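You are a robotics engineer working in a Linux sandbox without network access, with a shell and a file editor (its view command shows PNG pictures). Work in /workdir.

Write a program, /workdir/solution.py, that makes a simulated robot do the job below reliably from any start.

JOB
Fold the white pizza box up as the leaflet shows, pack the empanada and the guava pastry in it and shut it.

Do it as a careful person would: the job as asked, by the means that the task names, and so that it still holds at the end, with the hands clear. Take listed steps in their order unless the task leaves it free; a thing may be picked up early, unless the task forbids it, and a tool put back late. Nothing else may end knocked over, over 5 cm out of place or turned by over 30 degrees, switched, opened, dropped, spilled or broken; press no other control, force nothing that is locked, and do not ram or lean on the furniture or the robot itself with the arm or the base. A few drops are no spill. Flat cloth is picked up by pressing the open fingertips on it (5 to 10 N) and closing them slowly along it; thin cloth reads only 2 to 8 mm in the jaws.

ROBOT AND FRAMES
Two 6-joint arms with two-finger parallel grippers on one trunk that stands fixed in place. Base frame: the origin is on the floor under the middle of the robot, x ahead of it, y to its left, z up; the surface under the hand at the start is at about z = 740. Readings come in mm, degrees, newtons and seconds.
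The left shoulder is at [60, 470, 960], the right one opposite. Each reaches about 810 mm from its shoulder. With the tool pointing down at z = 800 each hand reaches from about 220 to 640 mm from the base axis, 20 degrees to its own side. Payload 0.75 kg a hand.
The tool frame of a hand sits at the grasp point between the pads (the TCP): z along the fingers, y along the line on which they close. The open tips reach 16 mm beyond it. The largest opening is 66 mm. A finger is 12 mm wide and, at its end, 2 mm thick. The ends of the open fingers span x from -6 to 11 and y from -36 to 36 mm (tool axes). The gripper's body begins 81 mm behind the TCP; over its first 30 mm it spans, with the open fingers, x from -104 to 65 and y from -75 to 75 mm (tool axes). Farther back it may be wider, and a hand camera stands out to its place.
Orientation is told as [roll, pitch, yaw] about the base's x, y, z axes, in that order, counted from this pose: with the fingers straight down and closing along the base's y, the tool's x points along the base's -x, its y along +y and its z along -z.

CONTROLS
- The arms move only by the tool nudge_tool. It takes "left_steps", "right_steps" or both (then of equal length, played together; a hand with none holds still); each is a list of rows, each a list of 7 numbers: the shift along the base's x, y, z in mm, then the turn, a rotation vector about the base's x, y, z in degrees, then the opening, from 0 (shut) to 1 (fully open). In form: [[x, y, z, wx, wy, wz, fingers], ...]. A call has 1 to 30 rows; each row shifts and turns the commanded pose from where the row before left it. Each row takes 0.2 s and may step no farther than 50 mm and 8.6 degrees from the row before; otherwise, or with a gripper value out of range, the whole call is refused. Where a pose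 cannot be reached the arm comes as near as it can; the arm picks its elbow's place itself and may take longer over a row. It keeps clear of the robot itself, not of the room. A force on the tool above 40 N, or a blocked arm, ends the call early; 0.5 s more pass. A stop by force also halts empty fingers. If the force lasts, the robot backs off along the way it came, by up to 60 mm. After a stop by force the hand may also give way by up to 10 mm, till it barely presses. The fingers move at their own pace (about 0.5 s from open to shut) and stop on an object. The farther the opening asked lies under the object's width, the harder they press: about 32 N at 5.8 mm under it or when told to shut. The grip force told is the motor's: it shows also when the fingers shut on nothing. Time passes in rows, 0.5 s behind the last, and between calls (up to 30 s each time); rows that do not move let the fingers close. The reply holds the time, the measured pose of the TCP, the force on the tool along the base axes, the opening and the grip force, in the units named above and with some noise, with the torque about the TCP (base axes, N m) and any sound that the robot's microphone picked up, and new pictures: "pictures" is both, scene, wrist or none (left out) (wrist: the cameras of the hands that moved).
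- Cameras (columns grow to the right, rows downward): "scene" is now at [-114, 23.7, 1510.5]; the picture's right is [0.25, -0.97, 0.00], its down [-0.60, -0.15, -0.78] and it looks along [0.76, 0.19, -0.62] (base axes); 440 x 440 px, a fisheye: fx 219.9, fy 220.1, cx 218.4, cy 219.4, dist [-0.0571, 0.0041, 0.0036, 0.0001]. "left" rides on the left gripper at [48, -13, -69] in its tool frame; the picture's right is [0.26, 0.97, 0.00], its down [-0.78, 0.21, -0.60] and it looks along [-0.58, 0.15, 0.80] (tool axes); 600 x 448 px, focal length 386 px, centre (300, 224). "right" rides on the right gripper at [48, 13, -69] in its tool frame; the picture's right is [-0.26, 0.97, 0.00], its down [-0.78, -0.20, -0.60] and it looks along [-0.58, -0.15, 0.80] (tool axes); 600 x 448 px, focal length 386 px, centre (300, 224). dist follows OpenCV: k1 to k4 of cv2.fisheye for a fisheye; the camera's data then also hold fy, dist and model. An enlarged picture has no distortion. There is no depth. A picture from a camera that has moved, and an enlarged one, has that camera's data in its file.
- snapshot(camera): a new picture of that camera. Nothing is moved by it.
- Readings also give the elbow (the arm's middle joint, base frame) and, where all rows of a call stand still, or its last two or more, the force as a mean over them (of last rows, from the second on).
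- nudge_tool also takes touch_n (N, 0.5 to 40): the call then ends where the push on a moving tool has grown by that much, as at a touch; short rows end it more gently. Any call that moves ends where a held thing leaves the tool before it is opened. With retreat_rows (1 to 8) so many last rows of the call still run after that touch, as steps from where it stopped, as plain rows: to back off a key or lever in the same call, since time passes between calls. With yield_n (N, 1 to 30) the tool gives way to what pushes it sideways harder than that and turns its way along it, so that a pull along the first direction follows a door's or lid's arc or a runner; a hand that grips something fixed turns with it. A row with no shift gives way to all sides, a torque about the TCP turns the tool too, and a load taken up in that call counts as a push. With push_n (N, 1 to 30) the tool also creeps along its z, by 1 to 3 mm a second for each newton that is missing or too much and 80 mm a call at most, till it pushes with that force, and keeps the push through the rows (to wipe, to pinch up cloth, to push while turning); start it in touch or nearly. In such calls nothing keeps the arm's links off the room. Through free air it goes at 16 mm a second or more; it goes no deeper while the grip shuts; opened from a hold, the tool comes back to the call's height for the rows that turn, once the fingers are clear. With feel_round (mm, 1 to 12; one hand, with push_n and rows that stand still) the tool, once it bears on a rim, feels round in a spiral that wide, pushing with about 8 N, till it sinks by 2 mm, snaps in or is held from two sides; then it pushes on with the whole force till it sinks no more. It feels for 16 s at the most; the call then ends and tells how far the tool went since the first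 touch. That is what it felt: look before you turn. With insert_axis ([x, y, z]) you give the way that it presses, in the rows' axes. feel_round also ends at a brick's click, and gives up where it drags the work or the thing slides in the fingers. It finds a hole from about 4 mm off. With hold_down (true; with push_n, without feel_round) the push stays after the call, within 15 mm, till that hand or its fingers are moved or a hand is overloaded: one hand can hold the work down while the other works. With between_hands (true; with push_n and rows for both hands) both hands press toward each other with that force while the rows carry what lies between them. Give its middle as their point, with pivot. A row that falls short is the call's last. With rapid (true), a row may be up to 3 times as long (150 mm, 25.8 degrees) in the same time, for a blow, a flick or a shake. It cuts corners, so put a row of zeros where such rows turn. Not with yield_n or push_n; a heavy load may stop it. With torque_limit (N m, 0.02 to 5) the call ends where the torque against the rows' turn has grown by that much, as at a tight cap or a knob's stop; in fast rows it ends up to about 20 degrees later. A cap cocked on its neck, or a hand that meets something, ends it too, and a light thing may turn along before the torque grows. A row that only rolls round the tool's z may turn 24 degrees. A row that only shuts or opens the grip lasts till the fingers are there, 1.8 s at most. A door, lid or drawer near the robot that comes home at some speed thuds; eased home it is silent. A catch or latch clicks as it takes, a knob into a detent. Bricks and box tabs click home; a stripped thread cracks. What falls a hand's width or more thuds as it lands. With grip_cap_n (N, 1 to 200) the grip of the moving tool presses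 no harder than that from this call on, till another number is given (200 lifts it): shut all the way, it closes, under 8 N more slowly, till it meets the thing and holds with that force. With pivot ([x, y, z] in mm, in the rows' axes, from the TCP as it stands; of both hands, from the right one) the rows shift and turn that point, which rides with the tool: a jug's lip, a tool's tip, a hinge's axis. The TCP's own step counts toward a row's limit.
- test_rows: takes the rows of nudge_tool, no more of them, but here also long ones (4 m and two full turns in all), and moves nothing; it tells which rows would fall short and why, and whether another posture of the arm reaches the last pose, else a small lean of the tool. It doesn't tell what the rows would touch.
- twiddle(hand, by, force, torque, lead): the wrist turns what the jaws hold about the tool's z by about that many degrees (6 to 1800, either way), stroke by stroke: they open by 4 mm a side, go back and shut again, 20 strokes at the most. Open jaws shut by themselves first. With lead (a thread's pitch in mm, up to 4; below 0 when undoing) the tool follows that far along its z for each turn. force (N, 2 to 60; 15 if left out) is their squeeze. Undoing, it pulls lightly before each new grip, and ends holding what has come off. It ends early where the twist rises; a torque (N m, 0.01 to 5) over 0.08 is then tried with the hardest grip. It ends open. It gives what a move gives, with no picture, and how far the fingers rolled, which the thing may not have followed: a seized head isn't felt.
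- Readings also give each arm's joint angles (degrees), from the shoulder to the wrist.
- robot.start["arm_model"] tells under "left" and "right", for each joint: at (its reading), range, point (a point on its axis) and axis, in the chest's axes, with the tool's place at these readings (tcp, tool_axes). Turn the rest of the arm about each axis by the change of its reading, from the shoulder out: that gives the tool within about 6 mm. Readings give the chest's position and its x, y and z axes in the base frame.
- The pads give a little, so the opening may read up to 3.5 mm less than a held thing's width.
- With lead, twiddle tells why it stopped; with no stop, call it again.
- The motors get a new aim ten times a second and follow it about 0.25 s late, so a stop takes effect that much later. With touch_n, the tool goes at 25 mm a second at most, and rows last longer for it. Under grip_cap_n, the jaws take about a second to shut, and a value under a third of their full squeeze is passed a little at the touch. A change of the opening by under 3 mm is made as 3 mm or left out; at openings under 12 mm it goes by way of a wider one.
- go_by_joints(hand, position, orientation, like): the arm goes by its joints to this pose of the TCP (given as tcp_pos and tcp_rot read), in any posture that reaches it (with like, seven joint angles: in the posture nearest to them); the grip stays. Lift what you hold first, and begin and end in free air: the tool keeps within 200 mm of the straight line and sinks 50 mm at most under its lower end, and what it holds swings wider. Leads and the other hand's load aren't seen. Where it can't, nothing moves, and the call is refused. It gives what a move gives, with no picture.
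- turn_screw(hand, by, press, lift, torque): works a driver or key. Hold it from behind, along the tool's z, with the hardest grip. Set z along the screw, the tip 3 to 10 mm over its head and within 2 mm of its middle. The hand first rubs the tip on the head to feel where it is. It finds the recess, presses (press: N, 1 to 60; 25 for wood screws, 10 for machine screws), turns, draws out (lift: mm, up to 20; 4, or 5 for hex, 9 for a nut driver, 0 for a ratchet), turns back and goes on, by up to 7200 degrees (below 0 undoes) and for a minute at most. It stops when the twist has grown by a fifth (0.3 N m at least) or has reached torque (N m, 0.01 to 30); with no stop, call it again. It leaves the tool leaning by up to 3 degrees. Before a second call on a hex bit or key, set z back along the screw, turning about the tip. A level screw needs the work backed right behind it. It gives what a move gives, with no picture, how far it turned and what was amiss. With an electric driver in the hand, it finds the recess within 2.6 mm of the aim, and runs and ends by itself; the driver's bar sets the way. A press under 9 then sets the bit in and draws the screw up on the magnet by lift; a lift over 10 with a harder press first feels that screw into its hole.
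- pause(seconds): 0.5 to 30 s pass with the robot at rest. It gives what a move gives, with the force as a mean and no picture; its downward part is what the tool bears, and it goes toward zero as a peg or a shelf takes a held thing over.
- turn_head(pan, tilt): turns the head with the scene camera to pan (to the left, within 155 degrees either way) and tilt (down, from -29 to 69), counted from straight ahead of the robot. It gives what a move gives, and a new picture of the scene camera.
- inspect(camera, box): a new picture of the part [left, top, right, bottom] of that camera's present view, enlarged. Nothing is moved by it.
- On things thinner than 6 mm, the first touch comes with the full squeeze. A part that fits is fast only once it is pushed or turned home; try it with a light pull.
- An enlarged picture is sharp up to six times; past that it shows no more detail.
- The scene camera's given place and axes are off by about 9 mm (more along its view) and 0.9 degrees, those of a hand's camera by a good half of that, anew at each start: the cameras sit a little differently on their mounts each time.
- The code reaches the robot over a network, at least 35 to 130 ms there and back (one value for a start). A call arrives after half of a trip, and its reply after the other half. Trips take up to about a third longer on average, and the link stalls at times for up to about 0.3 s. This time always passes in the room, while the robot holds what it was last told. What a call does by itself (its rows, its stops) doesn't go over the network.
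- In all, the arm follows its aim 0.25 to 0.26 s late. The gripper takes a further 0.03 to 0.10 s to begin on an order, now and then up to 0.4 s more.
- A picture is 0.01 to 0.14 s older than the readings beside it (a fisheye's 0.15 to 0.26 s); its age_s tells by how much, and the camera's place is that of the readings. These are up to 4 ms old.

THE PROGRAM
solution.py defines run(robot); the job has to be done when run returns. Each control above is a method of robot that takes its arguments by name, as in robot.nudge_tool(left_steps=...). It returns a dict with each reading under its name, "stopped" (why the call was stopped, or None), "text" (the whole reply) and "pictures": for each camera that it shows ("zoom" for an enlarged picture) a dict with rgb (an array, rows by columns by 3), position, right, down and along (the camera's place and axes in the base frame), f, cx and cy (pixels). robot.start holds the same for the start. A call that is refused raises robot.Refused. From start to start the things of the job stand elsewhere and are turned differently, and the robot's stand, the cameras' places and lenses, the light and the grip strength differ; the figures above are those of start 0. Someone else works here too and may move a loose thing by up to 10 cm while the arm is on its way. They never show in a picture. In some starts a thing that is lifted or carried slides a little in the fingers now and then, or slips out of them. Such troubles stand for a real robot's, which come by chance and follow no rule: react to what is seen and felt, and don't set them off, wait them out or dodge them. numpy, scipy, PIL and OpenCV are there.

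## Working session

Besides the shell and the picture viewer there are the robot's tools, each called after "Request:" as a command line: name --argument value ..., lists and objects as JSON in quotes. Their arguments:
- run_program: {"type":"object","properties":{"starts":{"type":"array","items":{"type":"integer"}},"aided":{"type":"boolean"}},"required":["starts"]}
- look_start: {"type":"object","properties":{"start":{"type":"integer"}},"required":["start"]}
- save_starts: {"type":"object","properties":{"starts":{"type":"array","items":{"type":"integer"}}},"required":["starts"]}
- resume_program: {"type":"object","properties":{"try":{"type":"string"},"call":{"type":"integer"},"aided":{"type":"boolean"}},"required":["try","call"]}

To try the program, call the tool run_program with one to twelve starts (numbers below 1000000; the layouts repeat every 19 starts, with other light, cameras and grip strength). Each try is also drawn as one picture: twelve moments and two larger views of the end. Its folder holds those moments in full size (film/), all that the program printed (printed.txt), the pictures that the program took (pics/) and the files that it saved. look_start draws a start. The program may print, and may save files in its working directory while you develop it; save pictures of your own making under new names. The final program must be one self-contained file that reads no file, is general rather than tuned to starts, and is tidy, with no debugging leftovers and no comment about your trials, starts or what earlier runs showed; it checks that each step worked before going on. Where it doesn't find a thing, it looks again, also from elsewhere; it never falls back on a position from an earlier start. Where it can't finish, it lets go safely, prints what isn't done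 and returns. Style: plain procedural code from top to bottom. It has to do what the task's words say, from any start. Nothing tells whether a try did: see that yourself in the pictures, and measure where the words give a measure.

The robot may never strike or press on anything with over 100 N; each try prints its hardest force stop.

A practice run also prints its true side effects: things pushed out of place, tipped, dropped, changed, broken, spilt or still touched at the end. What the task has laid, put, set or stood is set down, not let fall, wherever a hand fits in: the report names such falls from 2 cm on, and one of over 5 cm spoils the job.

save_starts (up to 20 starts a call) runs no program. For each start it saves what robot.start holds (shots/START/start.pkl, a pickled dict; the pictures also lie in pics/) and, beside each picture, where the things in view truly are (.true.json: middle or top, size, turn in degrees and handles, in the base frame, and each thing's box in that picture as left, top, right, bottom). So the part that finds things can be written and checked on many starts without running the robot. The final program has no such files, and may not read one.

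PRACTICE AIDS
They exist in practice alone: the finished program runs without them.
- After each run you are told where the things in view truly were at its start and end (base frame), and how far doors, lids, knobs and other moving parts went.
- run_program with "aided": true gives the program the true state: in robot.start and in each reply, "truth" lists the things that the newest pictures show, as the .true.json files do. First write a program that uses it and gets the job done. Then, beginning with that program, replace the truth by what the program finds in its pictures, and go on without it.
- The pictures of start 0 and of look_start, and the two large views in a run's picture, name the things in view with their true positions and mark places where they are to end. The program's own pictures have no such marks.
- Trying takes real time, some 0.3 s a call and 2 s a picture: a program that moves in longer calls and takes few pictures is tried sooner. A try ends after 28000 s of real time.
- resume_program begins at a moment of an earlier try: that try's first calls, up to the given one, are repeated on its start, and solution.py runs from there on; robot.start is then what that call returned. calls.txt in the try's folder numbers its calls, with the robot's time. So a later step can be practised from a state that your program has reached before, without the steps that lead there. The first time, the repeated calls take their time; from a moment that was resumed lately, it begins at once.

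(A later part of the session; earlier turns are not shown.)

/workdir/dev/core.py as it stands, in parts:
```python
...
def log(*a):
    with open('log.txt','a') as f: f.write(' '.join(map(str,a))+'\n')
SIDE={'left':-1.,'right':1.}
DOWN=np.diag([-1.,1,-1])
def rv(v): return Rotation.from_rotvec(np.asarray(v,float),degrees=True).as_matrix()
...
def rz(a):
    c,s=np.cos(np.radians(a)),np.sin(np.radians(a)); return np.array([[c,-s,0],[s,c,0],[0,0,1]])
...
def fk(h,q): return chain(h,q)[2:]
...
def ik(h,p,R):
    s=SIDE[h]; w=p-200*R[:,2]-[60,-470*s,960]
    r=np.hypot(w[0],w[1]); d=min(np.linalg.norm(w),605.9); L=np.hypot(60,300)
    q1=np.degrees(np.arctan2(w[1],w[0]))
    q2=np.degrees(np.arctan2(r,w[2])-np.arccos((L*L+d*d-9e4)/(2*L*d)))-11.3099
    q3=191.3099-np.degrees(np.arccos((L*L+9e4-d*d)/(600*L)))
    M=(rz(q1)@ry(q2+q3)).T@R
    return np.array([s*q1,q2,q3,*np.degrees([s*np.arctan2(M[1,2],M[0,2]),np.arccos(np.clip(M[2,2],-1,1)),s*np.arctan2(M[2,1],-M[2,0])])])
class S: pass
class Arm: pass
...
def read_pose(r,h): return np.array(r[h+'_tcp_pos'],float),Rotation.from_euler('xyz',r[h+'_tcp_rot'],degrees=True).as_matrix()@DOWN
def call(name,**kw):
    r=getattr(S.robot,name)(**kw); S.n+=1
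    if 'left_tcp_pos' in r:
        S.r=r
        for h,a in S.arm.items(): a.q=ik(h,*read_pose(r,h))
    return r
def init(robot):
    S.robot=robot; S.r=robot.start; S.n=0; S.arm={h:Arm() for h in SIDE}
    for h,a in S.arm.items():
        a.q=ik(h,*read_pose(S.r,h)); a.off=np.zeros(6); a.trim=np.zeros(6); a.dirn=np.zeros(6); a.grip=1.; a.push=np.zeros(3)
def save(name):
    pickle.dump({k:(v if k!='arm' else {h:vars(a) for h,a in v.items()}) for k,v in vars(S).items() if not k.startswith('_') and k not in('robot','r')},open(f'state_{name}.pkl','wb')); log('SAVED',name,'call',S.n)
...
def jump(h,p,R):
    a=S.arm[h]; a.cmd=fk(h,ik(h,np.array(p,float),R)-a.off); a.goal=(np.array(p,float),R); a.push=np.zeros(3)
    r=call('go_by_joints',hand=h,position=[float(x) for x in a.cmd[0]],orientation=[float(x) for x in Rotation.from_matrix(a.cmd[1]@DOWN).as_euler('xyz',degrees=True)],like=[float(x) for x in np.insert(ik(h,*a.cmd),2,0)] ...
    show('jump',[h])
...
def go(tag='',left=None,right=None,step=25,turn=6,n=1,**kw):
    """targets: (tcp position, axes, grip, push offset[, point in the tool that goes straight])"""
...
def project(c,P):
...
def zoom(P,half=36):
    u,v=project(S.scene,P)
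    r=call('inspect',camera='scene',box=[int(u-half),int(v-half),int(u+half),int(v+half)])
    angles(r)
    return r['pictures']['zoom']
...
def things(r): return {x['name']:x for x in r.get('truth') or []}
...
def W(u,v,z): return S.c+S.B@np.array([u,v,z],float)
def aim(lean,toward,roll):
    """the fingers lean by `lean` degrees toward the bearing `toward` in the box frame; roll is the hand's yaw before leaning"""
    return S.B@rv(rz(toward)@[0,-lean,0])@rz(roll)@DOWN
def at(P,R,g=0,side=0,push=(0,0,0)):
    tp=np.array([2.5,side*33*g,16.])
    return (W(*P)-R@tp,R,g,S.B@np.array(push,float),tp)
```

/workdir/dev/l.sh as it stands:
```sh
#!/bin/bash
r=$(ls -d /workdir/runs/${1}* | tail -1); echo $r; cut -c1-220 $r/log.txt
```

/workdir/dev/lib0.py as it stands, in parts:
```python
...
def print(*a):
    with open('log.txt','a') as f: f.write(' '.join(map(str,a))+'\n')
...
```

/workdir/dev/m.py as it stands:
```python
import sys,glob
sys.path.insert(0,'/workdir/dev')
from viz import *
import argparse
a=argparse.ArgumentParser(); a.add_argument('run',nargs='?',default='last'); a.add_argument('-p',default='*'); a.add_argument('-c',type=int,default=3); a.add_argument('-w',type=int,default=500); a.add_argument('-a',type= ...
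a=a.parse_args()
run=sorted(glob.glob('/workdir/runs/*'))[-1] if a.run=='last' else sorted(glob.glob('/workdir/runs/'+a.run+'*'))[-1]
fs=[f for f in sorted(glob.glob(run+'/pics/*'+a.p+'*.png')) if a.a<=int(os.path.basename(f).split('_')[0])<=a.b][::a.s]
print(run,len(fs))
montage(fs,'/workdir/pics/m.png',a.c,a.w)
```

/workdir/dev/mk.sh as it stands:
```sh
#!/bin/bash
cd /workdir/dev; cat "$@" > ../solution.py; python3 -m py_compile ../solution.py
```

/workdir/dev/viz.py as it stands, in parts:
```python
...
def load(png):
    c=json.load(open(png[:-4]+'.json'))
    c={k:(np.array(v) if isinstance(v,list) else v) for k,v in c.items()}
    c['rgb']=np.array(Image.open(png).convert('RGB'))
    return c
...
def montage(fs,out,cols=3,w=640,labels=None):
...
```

```bash
cd /workdir; dev/l.sh; python3 dev/m.py -c 5 -w 360 -a 3
```

```text
/workdir/runs/007_start12
2 jump l at [  0.6 355.1 152.7] err [ -1.9  -0.4 -12.4] F [ 9.  -0.4 -1.4] w 65.9 reach 394 
3 jump r at [ -3.  -11.9 126.3] err [-3.  -6.1 -8.8] F [ -8.7 -10.9   2. ] w 65.9 reach 502 
4 pre r at [ 0.5 61.6 24. ] err [0.5 1.6 4. ] F [ -8.4 -13.5   3.1] w 65.9 reach 545 
5 hold r at [ 3.1 66.5  6. ] err [3.1 6.5 2. ] F [ -7.  -10.    9.6] w 65.9 reach 549 
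SAVED a call 5
6 pre l at [ -0.2 348.1  24.4] err [-0.2  0.1 -0.6] F [-8.5 -1.9  3.5] w 65.9 reach 373 
7 low l at [  1.2 348.5   4.4] err [ 1.2  0.5 -1.6] F [-6.9 -0.9  4.4] w 65.9 reach 376 
8 dn l at [  2.  348.7   2.1] err [2.  2.7 2.1] F [-11.9   6.2  22.2] w 64.4 reach 376 
     > 8 box ([403.0, 7.0, 741.0], -4.0, 0) LFE? IW?
9 v338 l at [  2.  348.7   2.2] err [ 2.  10.7  2.2] F [-1.  15.4 14.9] w 65.1 reach 375 
     > 9 box ([403.0, 7.0, 741.0], -4.0, 0) LFE? IW?
10 v332 l at [  4.1 339.    2.9] err [4.1 7.  2.9] F [1.5 9.  6.4] w 65.9 reach 375 
     > 10 box ([403.0, 7.0, 741.0], -4.0, 0) LFE? IW?
11 v326 l at [  6.5 337.7   2.7] err [ 6.5 11.7  2.7] F [ 3.6 14.4  9.2] w 65.9 reach 375 
     > 11 box ([404.0, 6.0, 741.0], -4.0, 0) LFE? IW?
12 z4 l at [  3.  337.4   2.7] err [ 3.  11.4 -1.3] F [ 9.7 10.4 -6.1] w 65.9 reach 373 
     > 12 box ([404.0, 6.0, 741.0], -4.0, 0) LFE? IW?
13 z10 l at [  1.8 336.9   7.1] err [ 1.8 12.9 -2.9] F [ 9.2 14.  -7.4] w 65.9 reach 372 
     > 13 box ([404.0, 5.0, 741.0], -4.0, 0) LFE? IW? LID=1
14 z20 l at [  4.8 332.2  16.3] err [ 4.8 17.2 -3.7] F [ 9.2 17.  -5.1] w 65.9 reach 371 
     > 14 box ([404.0, 1.0, 741.0], -4.0, 0) LFE? IW? LID=3 FLAP=2
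15 z28 l at [ -1.1 299.9  25.6] err [-1.1 -0.1 -2.4] F [ 7.2  0.4 -5.9] w 65.9 reach 371 
     > 15 box ([404.0, -3.0, 741.0], -4.0, 0) LFE? IW?
     > 16 box ([404.0, -3.0, 741.0], -4.0, 0) LFE? IW?
17 back l at [ -1.3 360.1  37.1] err [-1.3  0.1 -2.9] F [-1.8 -1.9 -6.6] w 65.9 reach 375 
     > 17 box ([404.0, -3.0, 741.0], -4.0, 0) LFE? IW?
18 pre l at [ -2.1 349.1  22.7] err [-2.1  1.1 -2.3] F [-0.9 -0.5 -6.2] w 65.9 reach 369 
19 low l at [ -0.2 349.2   5.3] err [-0.2  1.2 -0.7] F [-6.1  2.3  4.3] w 65.9 reach 369 
20 dn l at [ -0.1 348.6   2.1] err [-0.1  2.6  2.1] F [-12.1   8.4  21. ] w 65.9 reach 369 
     > 20 box ([404.0, -3.0, 741.0], -4.0, 0) RFE? IW?
21 v338 l at [  1.1 347.6   2. ] err [1.1 9.6 2. ] F [-16.7  14.2  19.2] w 65.9 reach 371 
     > 21 box ([404.0, -3.0, 741.0], -4.0, 0) RFE? IW?
22 v332 l at [  1.4 347.2   2. ] err [ 1.4 15.2  2. ] F [-18.3  21.1  25.2] w 65.9 reach 371 
     > 22 box ([404.0, -3.0, 741.0], -5.0, 0) RFE? IW?
   text: ['stops so far: 1, the hardest at 43 N', 'stopped in row 2 (left hand): the force on the tool passed its limit at 43 N (the readings are from after the stop); the commanded pose is now the measured one']
23 v326 l at [  1.3 346.7   2. ] err [ 1.3 20.7  2. ] F [-0.2 -1.7  0.7] w 65.9 reach 371 stopped in row 2 (left hand): the force on the tool passed its limit at 43 N (the readings are from after the stop); the commanded
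     > 23 box ([404.0, -3.0, 741.0], -5.0, 0) RFE? IW?
   text: ['stops so far: 1, the hardest at 43 N']
24 z4 l at [  0.7 347.1  10.6] err [ 0.7 21.1  6.6] F [ 8.3 -1.8 -6.1] w 65.9 reach 371 
     > 24 box ([404.0, -2.0, 741.0], -5.0, 0) RFE? IW?
   text: ['stops so far: 1, the hardest at 43 N']
25 z10 l at [ -0.2 345.8  16.2] err [-0.2 21.8  6.2] F [ 3.9 -0.3 -6.5] w 65.9 reach 371 
     > 25 box ([404.0, -2.0, 741.0], -5.0, 0) RFE? IW?
   text: ['stops so far: 1, the hardest at 43 N']
26 z20 l at [ -0.5 337.3  24.8] err [-0.5 22.3  4.8] F [ 0.6  0.4 -5.9] w 65.9 reach 371 
     > 26 box ([404.0, -2.0, 741.0], -5.0, 0) RFE? IW?
   text: ['stops so far: 1, the hardest at 43 N']
27 z28 l at [ -1.  322.6  33.2] err [-1.  22.6  5.2] F [ 1.1  0.9 -6.2] w 65.9 reach 371 
     > 27 box ([404.0, -2.0, 741.0], -5.0, 0) RFE? IW?
     > 28 box ([404.0, -2.0, 741.0], -5.0, 0) RFE? IW?
   text: ['stops so far: 1, the hardest at 43 N']
29 back l at [ -4.7 381.9  44.3] err [-4.7 21.9  4.3] F [ 7.2  0.5 -5.6] w 65.9 reach 368 
     > 29 box ([404.0, -2.0, 741.0], -5.0, 0) RFE? IW?
/workdir/runs/007_start12 20
```

View /workdir/pics/m.png

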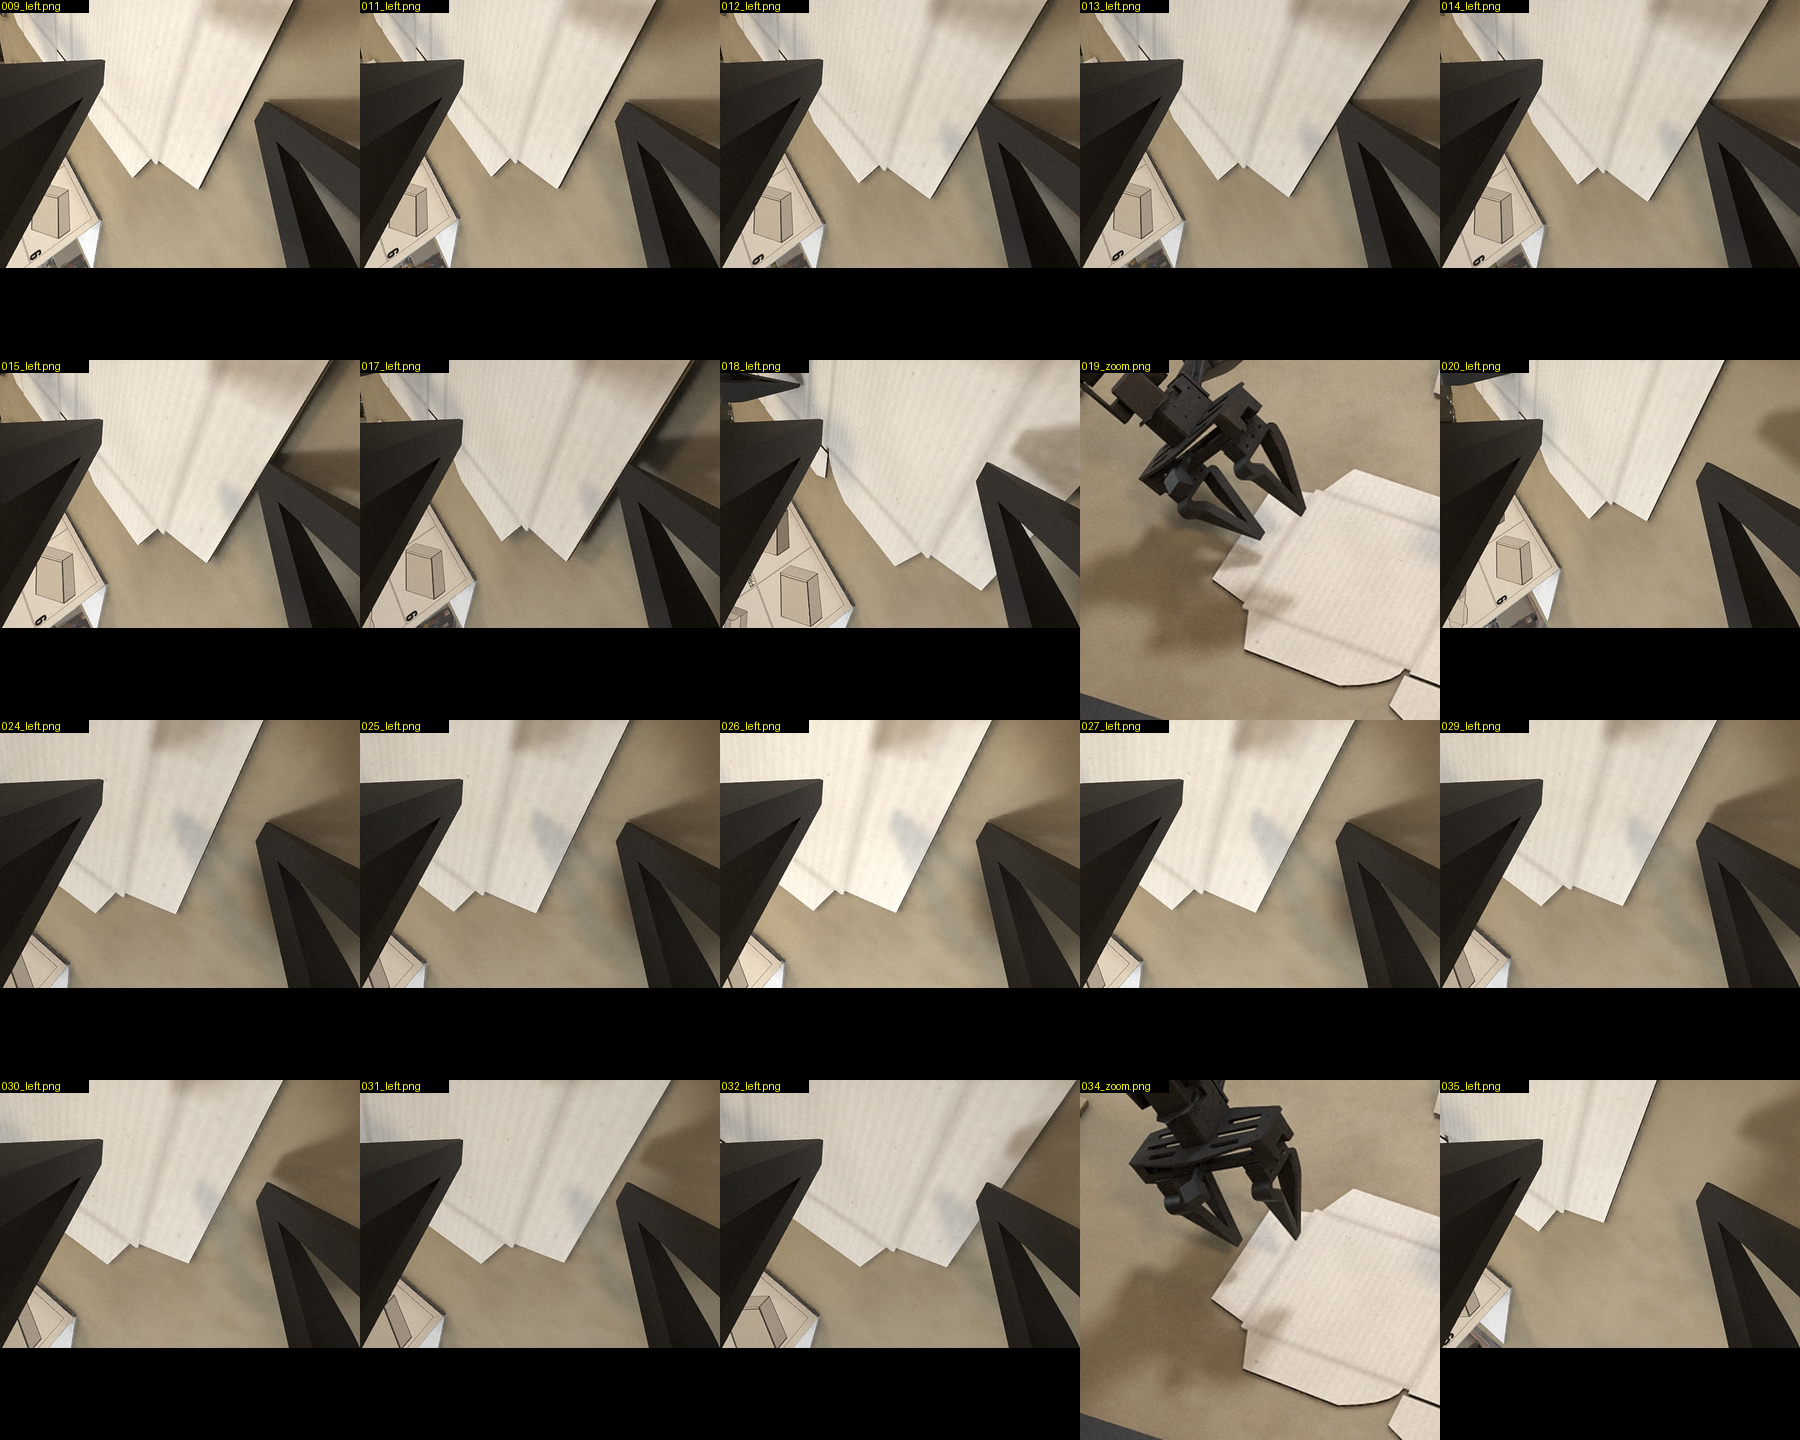

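```bash
cd /workdir; python3 -c "
import sys; sys.path.insert(0,'dev')
from viz import *
def g(f):
    im=np.array(Image.open(f).convert('RGB')).astype(float); im=(255*(im/255)**.6).astype(np.uint8); im=cv2.resize(im,None,fx=1.5,fy=1.5)
    for x in range(0,600,50):
        for y in range(0,448,50): cv2.circle(im,(int(x*1.5),int(y*1.5)),1,(255,0,0),-1)
    return im
montage([g('runs/006_start12/pics/056_left.png'),g('runs/006_start12/pics/158_right.png')],'pics/m.png',2,900)"
```

```text
(no output)
```

View /workdir/pics/m.png

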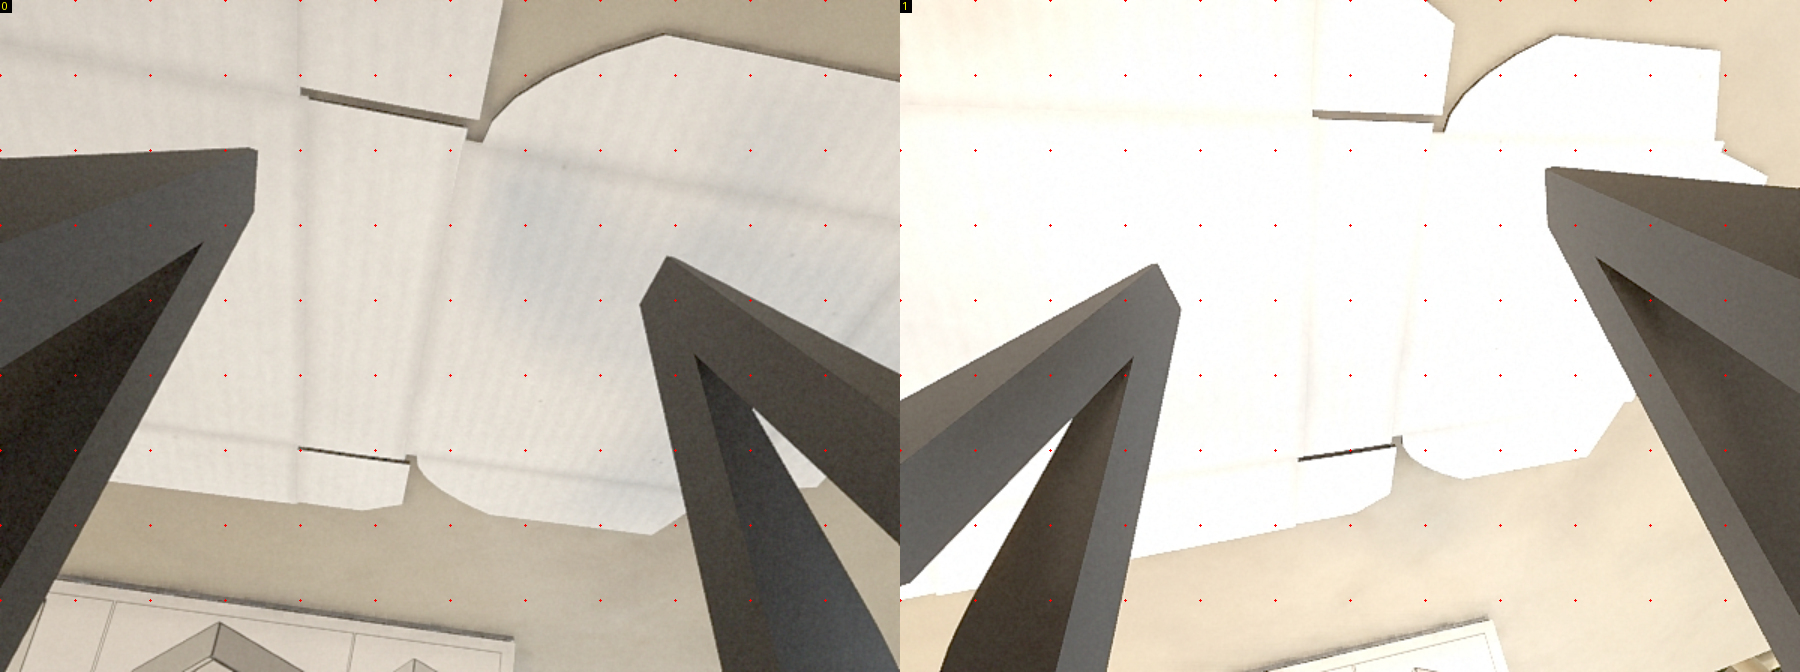

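```bash
cd /workdir; cat > dev/a6.py <<'E'
import sys; sys.path.insert(0,'/workdir/dev')
exec(open('/workdir/dev/core.py').read())
from viz import montage
np.set_printoptions(precision=2)
def lines(m):
    x0,x1,a,b,t,c,d=m; L=[]
    for s in(-1,1):
        A=np.array([x0,33*s,16]);B=np.array([x1,33*s,16]);C=B+[0,t*s,0]
        L+=[(A,B,A+[0,0,-9]),(A,A+[-a,b*s,-30],B+[0,0,-9]),(C,C+[c,d*s,-22],A+[0,0,-9])]
    return L
def moved(c,x):
    d=dict(c); R=rv(x[3:]); d['position']=c['position']+x[:3]
    for k in('right','down','along'): d[k]=R@c[k]
    return d
cams=[]
for s in range(19):
    r=pickle.load(open(f'shots/{s}/start.pkl','rb'))
    for h in SIDE:
        p,R=read_pose(r,h); c=dict(r['pictures'][h]); c['position']=R.T@(c['position']-p)
        for k in('right','down','along'): c[k]=R.T@c[k]
        cams.append(c)
print([ (c['position'].round(1).tolist(),c['f']) for c in cams[:12]])
m=np.array([-3.5,8.5,12,0,1.5,9,8]); X=np.zeros((38,6))
ts=np.linspace(.15,.9,12)
def obs(c,x,m,w):
    d=moved(c,x); im=cv2.GaussianBlur(c['rgb'].astype(np.float32).mean(2),(0,0),.8); out=[]
    for A,B,I in lines(m):
        uv=project(d,A+(B-A)*ts[:,None]); t=uv[-1]-uv[0]; n=np.array([t[1],-t[0]])/np.linalg.norm(t)
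        if (project(d,I)-uv[0])@n>0: n=-n
        s=np.arange(-w,w+.1,.25); Q=uv[:,None]+n*s[None,:,None]
        v=map_coordinates(im,[Q[...,1],Q[...,0]],order=1,mode='nearest'); g=v[:,8:]-v[:,:-8]; s=s[4:-4]
        g=g/(v[:,:-8]+60)**.3
        k=g.argmax(1); out.append((uv+n*s[k][:,None],n,(g.max(1)>4)&(uv>3).all(1)&(uv<[596,444]).all(1)))
    return out
def res(c,x,m,O):
    d=moved(c,x)
    return np.concatenate([((project(d,A+(B-A)*ts[:,None])-p)@n)*ok for (A,B,I),(p,n,ok) in zip(lines(m),O)]+[x[:3]/3,x[3:]/.4])
from scipy.sparse import lil_matrix
for w in (40,25,12,6,4):
    O=[obs(c,x,m,w) for c,x in zip(cams,X)]
    sp=lil_matrix((38*78,7+38*6)); sp[:,:7]=1
    for i in range(38): sp[i*78:(i+1)*78,7+6*i:13+6*i]=1
    r=least_squares(lambda y:np.concatenate([res(c,y[7+6*i:13+6*i],y[:7],O[i]) for i,c in enumerate(cams)]),np.r_[m,X.ravel()],jac_sparsity=sp,loss='soft_l1',f_scale=max(1,w/8),max_nfev=30)
    m=r.x[:7]; X=r.x[7:].reshape(-1,6); print(w,m,X.mean(0),X.std(0),np.median(abs(r.fun)))
print(X[24:26], [round(float(np.percentile(abs(f[:72]),80)),1) for f in r.fun.reshape(38,78)])
E
python3 dev/a6.py
```

```text
[([47.5, -12.1, -69.3], 385.9), ([47.2, 13.7, -68.8], 385.9), ([47.3, -12.5, -69.2], 385.9), ([46.5, 12.8, -68.6], 385.9), ([47.2, -12.8, -69.4], 385.9), ([46.4, 12.4, -68.8], 385.9), ([47.5, -12.3, -69.4], 385.9), ([47.4, 13.7, -68.8], 385.9), ([47.7, -13.1, -69.5], 385.9), ([47.9, 11.6, -68.8], 385.9), ([48.5, -12.5, -69.3], 385.9), ([48.1, 13.4, -68.5], 385.9)]
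40 [-0.5   8.47 12.45  3.33  9.21  4.02 20.36] [-0.06 -0.92  0.36 -0.33  0.21 -0.33] [4.26 3.73 4.19 2.44 0.69 1.91] 0.8864306708173232
25 [-1.7   7.13 14.16  4.75  3.13  3.37  9.92] [-0.03 -0.35 -0.06 -0.05 -0.09 -0.18] [4.2  3.38 4.71 0.56 0.64 0.6 ] 0.2617174302088645
12 [-1.51  8.12 10.37  2.77  2.86  4.56  9.19] [-0.07 -0.27 -0.38 -0.02 -0.03 -0.13] [4.06 2.89 4.92 0.23 0.27 0.42] 0.1556174369562901
6 [-1.51  8.3  10.46  2.79  2.04  4.52  9.29] [-0.12 -0.25 -0.37 -0.01 -0.03 -0.13] [4.03 2.9  4.91 0.23 0.27 0.39] 0.16794495225310527
4 [-1.53  8.29 10.48  2.8   2.01  4.48  9.43] [-0.14 -0.27 -0.37 -0.01 -0.03 -0.14] [4.06 2.89 4.89 0.24 0.25 0.41] 0.1953237774483137
[[-3.96 -1.46  1.16 -0.15 -0.04 -0.44]
 [ 0.67 -0.8  -3.26  0.29  0.03 -0.18]] [0.3, 0.5, 0.3, 0.3, 0.3, 0.3, 0.3, 0.3, 0.3, 0.3, 0.3, 0.6, 0.3, 0.3, 0.3, 0.4, 0.3, 0.3, 0.3, 0.3, 0.3, 0.3, 0.3, 0.3, 0.3, 0.3, 0.3, 0.2, 0.3, 0.3, 0.2, 0.3, 0.3, 0.3, 0.3, 0.3, 0.3, 0.3]
```

```bash
cd /workdir; cat > dev/see.py <<'E'
TABLE=740.
CARD=2.9
HALF=[(61,334.5),(72.5,296),(77.5,295.5),(77.5,288),(116.5,273),(116.5,183),(110,170),(101,156.5),(91,146),(85,141.5),(77.5,140),(77.5,134),(81,134),(81,84),(84.5,84),(84.5,138),(117,138),(127.3,118),(127.3,83.5),(129,83.5),(129,-83),(127.3,-83),(127,-123),(116.5,-142),(84.5,-142),(84.5,-83),(82,-83),(82,-134.5),(78.5,-134.5),(75.5,-186),(61.5,-186),(60,-189),(29,-189),(27.5,-186)]
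OUTLINE=np.array(HALF+[(-u,v) for u,v in HALF[::-1]])
SLOT=np.array([(26.5,-77),(26.5,-81.5),(63,-81.5),(63,-77)])
def rim(poly,step=4.):
    """Points along a polygon's edges, with the normals that point to the card's side."""
    P,N=[],[]
    for a,b in zip(poly,np.roll(poly,-1,0)):
        L=np.linalg.norm(b-a); t=(b-a)/max(L,1e-6)
        for s in np.arange(2.5,L-2,step) if L>8 else []:
            P.append([*(a+t*s),CARD]); N.append([t[1],-t[0],0])
    return np.array(P),np.array(N)
RIM_P,RIM_N=(np.vstack(x) for x in zip(rim(OUTLINE),rim(SLOT),rim(SLOT[::-1]*[-1,1])))
RIM_FINE=(abs(abs(RIM_P[:,0])-83)<3)&(abs(RIM_P[:,1])<139)|(abs(RIM_P[:,0])<65)&(abs(RIM_P[:,1]+79)<5)
def placed(box,P):
    return np.asarray(P,float)@rz(box[2]).T+[box[0],box[1],TABLE]
def shifted(c,p,R):
    """The camera after a turn R about its own place and a shift p."""
    return dict(c,position=c['position']+p,right=R@c['right'],down=R@c['down'],along=R@c['along'])
def carried(c,old,new):
    """The camera after the frame that it rides on went from one pose to another."""
    R=new[1]@old[1].T
    return shifted(c,new[0]+R@(c['position']-old[0])-c['position'],R)
HOME_FRAME=(np.zeros(3),np.eye(3))
def take(h,r=None):
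    r=r or call('snapshot',camera=h)
    c=carried(r['pictures'][h],read_pose(r,h),HOME_FRAME)
    return dict(c,hand=h,q=ik(h,*read_pose(r,h)))
def true_cam(c,off=None,mount=None):
    if 'hand' not in c:
        m=S.head if mount is None else mount
        return shifted(c,m[:3],rv(m[3:]))
    a=S.arm[c['hand']]; m=a.mount if mount is None else mount
    return carried(shifted(c,m[:3],rv(m[3:])),HOME_FRAME,fk(c['hand'],c['q']+(a.off if off is None else off)))
def dark_parts(c):
    v=c['rgb'].max(2)
    m=cv2.morphologyEx((v<.36*np.percentile(v,92)).astype(np.uint8),cv2.MORPH_OPEN,np.ones((11,11)))
    return cv2.dilate(m,np.ones((7,7)))
def prepared(c):
    if 'white' not in c:
        b=cv2.GaussianBlur(c['rgb'][...,2].astype(np.float32),(0,0),.8)
        c['white']=b*200/np.percentile(b,92); c['dark']=dark_parts(c)
    return c
def top_view(c,img,xs,ys,z):
    X,Y=np.meshgrid(xs,ys,indexing='ij'); P=np.stack([X,Y,0*X+z],-1)
    uv=project(c,P).astype(np.float32); h,w=img.shape[:2]
    seen=(uv>2).all(-1)&(uv<[w-3,h-3]).all(-1)&((P-c['position'])@c['along']>20)
    return cv2.remap(img,uv[...,0],uv[...,1],cv2.INTER_LINEAR),seen
def match_blank(c,centre,span,yaws):
    """Best place and yaw of the flat blank's outline in a picture, within span of centre."""
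    s=3.; n=int((span+350)/s); xs=centre[0]+np.arange(-n,n+1)*s; ys=centre[1]+np.arange(-n,n+1)*s
    white,seen=top_view(c,c['white'],xs,ys,TABLE+CARD); dark,_=top_view(c,c['dark'],xs,ys,TABLE+CARD)
    good=cv2.erode((seen&(dark==0)).astype(np.uint8),np.ones((5,5)))
    white=cv2.GaussianBlur(white,(0,0),1.)
    g=np.stack(np.gradient(white),-1)*good[...,None]; m=np.linalg.norm(g,axis=-1,keepdims=True)
    g=cv2.GaussianBlur((g*m/(m*m+25)).astype(np.float32),(0,0),1.5)
    best=(-1e9,); k=int(350/s)
    for yaw in yaws:
        T=np.zeros((2*k+1,2*k+1,2),np.float32); ij=np.round((RIM_P[~RIM_FINE]@rz(yaw).T)[:,:2]/s).astype(int)+k
        np.add.at(T,(ij[:,0],ij[:,1]),(RIM_N[~RIM_FINE]@rz(yaw).T)[:,:2])
        score=cv2.matchTemplate(g,T,cv2.TM_CCORR); i,j=np.unravel_index(score.argmax(),score.shape)
        best=max(best,(float(score[i,j]),xs[i+k],ys[j+k],yaw))
    return np.array(best[1:]),best[0]
def find_edges(c,X,N,T,w,img=None,least=10):
    """For model points X (tangent T, brighter toward N) the nearest edge in the picture, within w pixels."""
    uv=project(c,X); t=project(c,X+T)-uv; n=np.c_[t[:,1],-t[:,0]]/(np.linalg.norm(t,axis=1)[:,None]+1e-9)
    n*=np.where(((project(c,X+N)-uv)*n).sum(1)<0,-1,1)[:,None]
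    s=np.arange(-w-1,w+1.1,.5); Q=uv[:,None]+n[:,None]*s[None,:,None]; at=[Q[...,1],Q[...,0]]
    v=map_coordinates(c['white'] if img is None else img,at,order=1,cval=np.nan)
    bad=np.isnan(v)|(map_coordinates(c['dark'],at,order=0,cval=1)>0 if img is None else False)
    g=np.where(bad[:,4:]|bad[:,:-4],0,v[:,4:]-v[:,:-4]); s=s[2:-2]; i=np.arange(len(g))
    k=np.clip((g*np.exp(-.5*(s/w)**2)).argmax(1),1,len(s)-2)
    seen=~bad[:,len(s)//2+2]&((X-c['position'])@c['along']>30)
    off=s[k]+np.clip(.25*(g[i,k-1]-g[i,k+1])/np.minimum(g[i,k-1]-2*g[i,k]+g[i,k+1],-1e-6),-.5,.5)
    return uv+n*off[:,None],n,seen&(g[i,k]>least),seen
def misfit(c,X,uv,n): return ((project(c,X)-uv)*n).sum(1)
def trace_blank(c,box,wide=True):
    """Lays the outline on a picture; gives the edge points that agree with it, and their share of those in view."""
    X=placed(box,RIM_P); N=RIM_N@rz(box[2]).T; T=np.cross(N,[0,0,1]); x=np.zeros(6)
    if wide:
        found,_=match_blank(c,box[:2],60,box[2]+np.arange(-10,10.1,2))
        c=carried(c,(placed(found,[0,0,0]),rz(found[2])),(placed(box,[0,0,0]),rz(box[2])))
    for w in (24,16,10,6,4,3) if wide else (8,5,3):
        uv,n,ok,seen=find_edges(shifted(c,x[:3],rv(x[3:])),X,N,T,w); ok&=~RIM_FINE|(w<7)
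        x=least_squares(lambda y:np.r_[misfit(shifted(c,y[:3],rv(y[3:])),X[ok],uv[ok],n[ok]),y[:3]/20,y[3:]/4],x,loss='cauchy',f_scale=max(.7,w/6),max_nfev=15).x
    ok&=abs(misfit(shifted(c,x[:3],rv(x[3:])),X,uv,n))<1.5
    return (RIM_P[ok],uv[ok],n[ok]),ok.sum()/max(seen.sum(),150)
def finger_edges():
    X,N,T=[],[],[]
    for s in(-1,1):
        a,b=np.array([-1.53,33*s,16]),np.array([8.29,33*s,16])
        for p,d,n in((a,b-a,[0,0,1]),(a,[-10.5,2.8*s,-30],[-1,0,0]),(b+[0,2*s,0],[4.5,9.4*s,-22],[.3,s,.5])):
            for f in np.linspace(.15,.9,12): X.append(p+f*np.array(d)); N.append(n); T.append(np.array(d)/np.linalg.norm(d))
    return np.array(X),np.array(N,float),np.array(T)
def fit_mount(views):
    """How a hand's camera sits on its mount, from the open fingers, which stand still in all its pictures."""
    c=views[0]; X,N,T=finger_edges()
    img=cv2.GaussianBlur(np.mean([v['rgb'].mean(2) for v in views],0).astype(np.float32),(0,0),.8)
    img=np.sqrt(img/np.percentile(img,90))*200; best=None
    for z in(-8,0,8):
        x=np.array([0,0,z,0,0,0.])
        for w in(60,45,30,18,10,5,3):
            uv,n,ok,_=find_edges(shifted(c,x[:3],rv(x[3:])),X,N,T,w,img,8)
            x=least_squares(lambda y:np.r_[misfit(shifted(c,y[:3],rv(y[3:])),X[ok],uv[ok],n[ok]),y[:3]/8,y[3:]/.6*(1+w/4)],x,loss='soft_l1',f_scale=max(.5,w/10)).x
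        good=(ok&(abs(misfit(shifted(c,x[:3],rv(x[3:])),X,uv,n))<1)).mean()
        if best is None or good>best[1]: best=(x,good)
        if good>.9: break
    return best
def adjust(views):
    """Joint offsets, camera mounts and the blank's place that explain all traced outlines at once."""
    hands=list(SIDE); X=finger_edges()[0][[0,11,36,47]]
    def unpack(x): return x[:3],x[3:9],{h:(x[9+12*i:15+12*i],x[15+12*i:21+12*i]) for i,h in enumerate(hands)}
    def tips(c,m): return (X-c['position']-m[:3])@rv(m[3:])
    first={v['hand']:v for v in views if 'hand' in v}
    def residuals(x):
        box,head,arms=unpack(x); out=[head[:3]/7,head[3:]/.7]
        for v in views:
            cam=true_cam(v,*arms[v['hand']]) if 'hand' in v else true_cam(v,mount=head)
            P,uv,n=v['edges']; out.append(misfit(cam,placed(box,P),uv,n)*.3)
        for h,(off,m) in arms.items():
            out+=[off/[.8,.6,.8,1.5,1.5,2.],m[3:]/.35]
            out.append((tips(first[h],m)-tips(first[h],S.arm[h].by_fingers)).ravel()/.25 if h in first else m[:3])
        return np.concatenate(out)
    x=least_squares(residuals,np.r_[S.box,S.head,*[np.r_[S.arm[h].off,S.arm[h].mount] for h in hands]],max_nfev=12)
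    S.box,S.head,arms=unpack(x.x)
    for h in hands: S.arm[h].off,S.arm[h].mount=arms[h]
    return np.sqrt(np.mean(x.fun**2))/.3
E
cat > dev/a7.py <<'E'
import sys,time; sys.path.insert(0,'/workdir/dev')
exec(open('/workdir/dev/core.py').read()); exec(open('/workdir/dev/see.py').read())
np.set_printoptions(precision=2)
D,P,T=pickle.load(open('runs/006_start12/data.pkl','rb'))
V={h:[] for h in SIDE}
for d in D:
    for h,c in (d['pics'] or {}).items():
        V[h].append(prepared(take(h,{'pictures':{h:c},h+'_tcp_pos':d[h]['p'],h+'_tcp_rot':d[h]['rot']})))
def reset():
    S.arm={h:Arm() for h in SIDE}; S.head=np.zeros(6)
    for h,a in S.arm.items(): a.off=np.zeros(6); a.mount,g=fit_mount(V[h][:4]); a.by_fingers=a.mount
reset(); print([a.mount for a in S.arm.values()])
t=time.time(); sc=prepared(P[3]); box0,score=match_blank(sc,(380,90),200,np.arange(-60,61,3)); print(box0,score,time.time()-t)
sc['edges'],sh=trace_blank(sc,box0); print(sh,time.time()-t)
good={h:[] for h in SIDE}
for h in SIDE:
    out=[]
    for v in V[h]:
        v['edges'],sh=trace_blank(true_cam(v),box0); out.append(round(sh,2).item())
        if sh>.8: good[h].append(v)
    print(out)
print(time.time()-t)
S.box=box0; print(adjust([sc]+good['left']+good['right']),S.box,S.head,[(a.off,a.mount) for a in S.arm.values()],time.time()-t)
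ref={h:[(fk(h,v['q']+S.arm[h].off)) for v in good[h]] for h in SIDE}; refbox=S.box
rng=np.random.default_rng(0)
for k in (2,3,3,4,4,6):
    reset(); S.box=box0
    r=adjust([sc]+[good[h][i] for h in SIDE for i in rng.choice(len(good[h]),k,replace=False)])
    for h in SIDE:
        e=[]
        for v,(p,R) in zip(good[h],ref[h]):
            p2,R2=fk(h,v['q']+S.arm[h].off)
            e.append((p2+16*R2[:,2]-placed(S.box,[0,0,0]))@rz(S.box[2])-(p+16*R[:,2]-placed(refbox,[0,0,0]))@rz(refbox[2]))
        print(k,h,round(r,2),np.sqrt(np.mean(np.square(e),0)),S.box)
E
python3 dev/a7.py
```

```text
[array([-4.39, -1.47,  1.82, -0.14, -0.04, -0.53]), array([ 0.56,  0.31, -3.35,  0.23,  0.07, -0.13])]
[413.   6.  -3.] 264.62030029296875 0.2362046241760254
1.0 0.30544495582580566
[0.97, 0.89, 1.0, 1.0, 1.0, 1.0, 1.0, 1.0, 1.0, 1.0, 1.0, 1.0, 1.0, 1.0, 1.0, 1.0, 1.0, 1.0, 0.86, 1.0, 1.0, 1.0, 1.0, 1.0, 1.0, 1.0, 1.0, 1.0, 1.0, 1.0, 1.0, 0.97, 1.0, 1.0, 1.0, 0.98, 0.97, 0.99, 1.0, 0.99, 1.0, 1.0, 1.0, 1.0, 1.0, 1.0, 0.98, 0.99, 1.0, 1.0, 1.0, 1.0, 1.0, 1.0, 1.0, 1.0]
[1.0, 0.99, 0.97, 0.95, 0.99, 1.0, 1.0, 1.0, 1.0, 0.98, 1.0, 1.0, 0.99, 1.0, 0.99, 1.0, 0.99, 1.0, 0.99, 1.0, 0.99, 1.0, 0.99, 0.97, 1.0, 0.98, 0.87, 0.99, 0.99, 1.0, 0.98, 0.97, 0.97, 1.0, 1.0, 1.0, 1.0, 1.0, 0.98, 0.98, 0.97, 0.97, 0.98, 0.96, 1.0, 1.0, 1.0, 1.0, 1.0, 1.0, 0.97, 1.0, 0.99, 0.99, 1.0, 0.98]
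7.7757203578948975
0.7932649914740662 [403.03   3.49  -3.32] [-8.07  0.06  2.23 -0.02  0.19 -0.14] [(array([ 0.58,  0.07,  0.1 , -0.88, -1.38,  1.44]), array([-4.64, -2.02,  2.15, -0.45, -0.18, -0.35])), (array([ 0.31,  0.42, -0.57, -0.35, -0.4 , -1.39]), array([-0.48,  0.47, -3.32,  0.29,  0.1 , -0.12]))] 9.267592668533325
2 left 0.5 [0.18 0.7  0.31] [399.84   2.87  -3.53]
2 right 0.5 [0.57 1.29 0.72] [399.84   2.87  -3.53]
3 left 0.74 [0.31 0.77 0.73] [401.38   5.27  -3.18]
3 right 0.74 [0.83 0.68 0.67] [401.38   5.27  -3.18]
3 left 0.55 [0.72 1.03 0.38] [402.48   5.77  -2.95]
3 right 0.55 [0.54 0.57 1.02] [402.48   5.77  -2.95]
4 left 0.62 [0.24 0.66 0.33] [403.12   4.44  -3.24]
4 right 0.62 [0.45 0.47 0.44] [403.12   4.44  -3.24]
4 left 0.47 [0.77 1.64 0.31] [403.16   0.33  -3.35]
4 right 0.47 [0.53 1.15 0.28] [403.16   0.33  -3.35]
6 left 0.63 [0.29 0.15 0.12] [403.74   5.02  -3.25]
6 right 0.63 [0.39 0.53 0.91] [403.74   5.02  -3.25]
```

```bash
cd /workdir; cat > dev/cal.py <<'E'
def upright(lean,toward,roll): return rv(rz(toward)@[0,-lean,0])@rz(roll)@DOWN
def set_box(box):
    S.box=np.array(box,float); S.c=placed(S.box,[0,0,0]); S.B=rz(S.box[2])
def free(p,R,g=1.): return (np.array(p,float),R,g,np.zeros(3),np.zeros(3))
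def view_pose(h,P,R,d):
    s=SIDE[h]; return free(P-R@(np.array([-.58,-.15*s,.8])*d+[48,13*s,-69]),R)
def calibrate():
    set_box([380,90,0]); S.head=np.zeros(6)
    for h,s in SIDE.items(): jump(h,[300,-430*s,1000],rz(50*s)@DOWN)
    head(10,55)
    sc=prepared(zoom([380,70,TABLE],95))
    box,score=match_blank(sc,(380,90),220,np.arange(-60,61,3)); set_box(box)
    sc['edges'],share=trace_blank(sc,S.box); views=[sc]; log('blank',box,score,share)
    for lean,toward,roll,d,v in ((5,90,75,270,0),(18,30,105,220,10),(18,150,40,230,-10)):
        r=go(pictures='wrist',step=40,turn=7.5,**{h:view_pose(h,W(0,50-s*(70+v),0),upright(lean,toward*s,roll*s),d) for h,s in SIDE.items()})
        views+=[prepared(take(h,r)) for h in SIDE]
    for h,a in S.arm.items():
        a.mount,good=fit_mount([v for v in views if v.get('hand')==h]); a.by_fingers=a.mount; log(h,'mount',a.mount,good)
    for v in views[1:]:
        v['edges'],v['share']=trace_blank(true_cam(v),S.box); log(v['hand'],v['share'],len(v['edges'][0]))
    rms=adjust([v for v in views if v.get('share',1)>.7]); set_box(S.box)
    for h,a in S.arm.items(): a.goal=fk(h,ik(h,*a.goal)+a.off); log(h,a.off,a.mount)
    log('rms',rms,S.box,S.head)
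E
cat > dev/e5.py <<'E'
def run(robot):
    init(robot); calibrate()
    RR=aim(38,75,90)
    go('pre',right=at((20,0,40),RR,1),left=at((-140,60,90),aim(20,0,-90),1,-1))
    go('hold',right=[at((20,0,6),RR,1),at((20,0,4),RR,1,push=(0,-5,-18))],step=10)
    save('a')
    for lean in (20,45):
        RL=aim(lean,0,-90)
        go('pre',left=at((-135,30,15),RL,1,-1))
        go('dn',left=[at((-135,30,3),RL,1,-1),at((-135,30,0),RL,1,-1,push=(0,0,-1))],step=5,pictures='wrist')
        arc=[at((-81.5-47*np.cos(np.radians(a)),30,47*np.sin(np.radians(a))),RL,1,-1,push=(6,0,0)) for a in (0,0,12,30,50)]
        go('arc',left=arc,pictures='wrist')
        zoom(W(-80,30,20))
        if things(S.r)['white pizza box left side']['now']>5: break
        go('up',left=at((-135,30,50),RL,1,-1))
    save('b')
E
dev/mk.sh core.py see.py cal.py e5.py
```

```text
(no output)
```

Request:
run_program --starts '[0]' --aided true

```text
start 0: the program crashed; ended at 11 s after 7 calls; force stops 0; side effects: none; picture: runs/008_start0/film.png
truly, at the start (base frame, mm): white pizza box middle [483.0, 73.0, 741.0], turned -9.0 degrees; empanada middle [377.0, -240.0, 755.0], turned -78.0 degrees; white pizza box inside top [484.0, 75.0, 743.0], turned -9.0 degrees; guava pastry middle [477.0, -230.0, 755.0], turned -88.0 degrees; white pizza box left side middle [379.0, 90.0, 741.0], turned to 0.0 degrees (shut 90.0, open 0.0); white pizza box left back ear middle [397.0, 199.0, 741.0], turned to 0.0 degrees (shut 90.0, open 0.0); small baking sheet middle [427.0, -235.0, 744.0], turned -84.0 degrees; white pizza box left front ear middle [361.0, -21.0, 741.0], turned to -0.0 degrees (shut 90.0, open 0.0); white pizza box back wall middle [501.0, 183.0, 741.0], turned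 to -0.0 degrees (shut 90.0, open 0.0); white pizza box front wall middle [466.0, -36.0, 741.0], turned to -0.0 degrees (shut 90.0, open 0.0); white pizza box left lid wing middle [425.0, 305.0, 741.0], turned to 0.0 degrees (shut 90.0, open 0.0); white pizza box inner wall middle [457.0, -90.0, 741.0], turned to 0.0 degrees (shut 90.0, open 0.0); white pizza box wall top middle [461.0, -63.0, 741.0], turned to -0.0 degrees (shut 90.0, open 0.0); white pizza box lid middle [518.0, 287.0, 741.0], turned to 0.0 degrees (shut 90.0, open 0.0); white pizza box right side middle [588.0, 56.0, 741.0], turned to 0.0 degrees (shut 90.0, open 0.0); white pizza box right back ear middle [605.0, 165.0, 741.0], turned to 0.0 degrees (shut 90.0, open 0.0)
truly, at the end (base frame, mm): white pizza box middle [483.0, 73.0, 741.0], turned -9.0 degrees; empanada middle [377.0, -240.0, 755.0], turned -78.0 degrees; white pizza box inside top [484.0, 75.0, 743.0], turned -9.0 degrees; guava pastry middle [477.0, -230.0, 755.0], turned -88.0 degrees; white pizza box wall top middle [461.0, -63.0, 741.0], turned to -0.0 degrees (shut 90.0, open 0.0); white pizza box front wall middle [466.0, -36.0, 741.0], turned to -0.0 degrees (shut 90.0, open 0.0); white pizza box inner wall middle [457.0, -90.0, 741.0], turned to 0.0 degrees (shut 90.0, open 0.0); white pizza box lid middle [518.0, 287.0, 741.0], turned to 0.0 degrees (shut 90.0, open 0.0); white pizza box left lid wing middle [425.0, 305.0, 741.0], turned to 0.0 degrees (shut 90.0, open 0.0); white pizza box left front ear middle [361.0, -21.0, 741.0], turned to -0.0 degrees (shut 90.0, open 0.0); white pizza box right front ear middle [569.0, -55.0, 741.0], turned to -0.0 degrees (shut 90.0, open 0.0); white pizza box lid flap middle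 [535.0, 386.0, 741.0], turned to 0.0 degrees (shut 90.0, open 0.0); white pizza box back wall middle [501.0, 183.0, 741.0], turned to -0.0 degrees (shut 90.0, open 0.0); white pizza box left back ear middle [397.0, 199.0, 741.0], turned to 0.0 degrees (shut 90.0, open 0.0); white pizza box right lid wing middle [613.0, 274.0, 741.0], turned to 0.0 degrees (shut 90.0, open 0.0); white pizza box left side middle [379.0, 90.0, 741.0], turned to 0.0 degrees (shut 90.0, open 0.0)
truly, parts that move: white pizza box left side turns from 90 (shut) to 0 (open) degrees: 0 at the start, 0 to 0 on the way, 0 at the end; white pizza box left back ear turns from 90 (shut) to 0 (open) degrees: 0 at the start, 0 to 0 on the way, 0 at the end; white pizza box left front ear turns from 90 (shut) to 0 (open) degrees: -0 at the start, -0 to -0 on the way, -0 at the end; white pizza box back wall turns from 90 (shut) to 0 (open) degrees: -0 at the start, -0 to -0 on the way, -0 at the end; white pizza box front wall turns from 90 (shut) to 0 (open) degrees: -0 at the start, -0 to -0 on the way, -0 at the end; white pizza box left lid wing turns from 90 (shut) to 0 (open) degrees: 0 at the start, 0 to 0 on the way, 0 at the end; white pizza box inner wall turns from 90 (shut) to 0 (open) degrees: 0 at the start, 0 to 0 on the way, 0 at the end; white pizza box wall top turns from 90 (shut) to 0 (open) degrees: -0 at the start, -0 to -0 on the way, -0 at the end
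Traceback (most recent call last):
  File "solution.py", line 286, in run
    init(robot); calibrate()
                 ~~~~~~~~~^^
  File "solution.py", line 276, in calibrate
    r=go(pictures='wrist',step=40,turn=7.5,**{h:view_pose(h,W(0,50-s*(70+v),0),upright(lean,toward*s,roll*s),d) for h,s in SIDE.items()})
  File "solution.py", line 98, in go
    r=call('nudge_tool',**{h+'_steps':rows[h][i:i+30] for h in rows},pictures=pics if i+30>=N else 'none',**kw)
  File "solution.py", line 44, in call
    r=getattr(S.robot,name)(**kw); S.n+=1
Refused: row 1 steps farther than a row can; nothing moved
```

```bash
cd /workdir; dev/l.sh; python3 dev/m.py -c 5 -w 360 -a 4
```

```text
/workdir/runs/008_start0
1 jump l at [-78.6 339.  255.1] err [ 1.4 -1.  -4.9] F [ 8.7 -2.6  3.6] w 66.0 reach 343 
2 jump r at [ -79.2 -519.1  254.7] err [ 0.8  0.9 -5.3] F [8.  1.9 3.1] w 66.0 reach 343 
     > 4 box ([483.0, 73.0, 741.0], -9.0, 0) RS? RBE? LFE? RFE? FW? WT? IW?
blank [488.  72.  -9.] 255.75914001464844 1.0
     > 5 box ([483.0, 73.0, 741.0], -9.0, 0) RS? RBE?
     > 6 box ([483.0, 73.0, 741.0], -9.0, 0) RS? RBE?
/workdir/runs/008_start0 5
```

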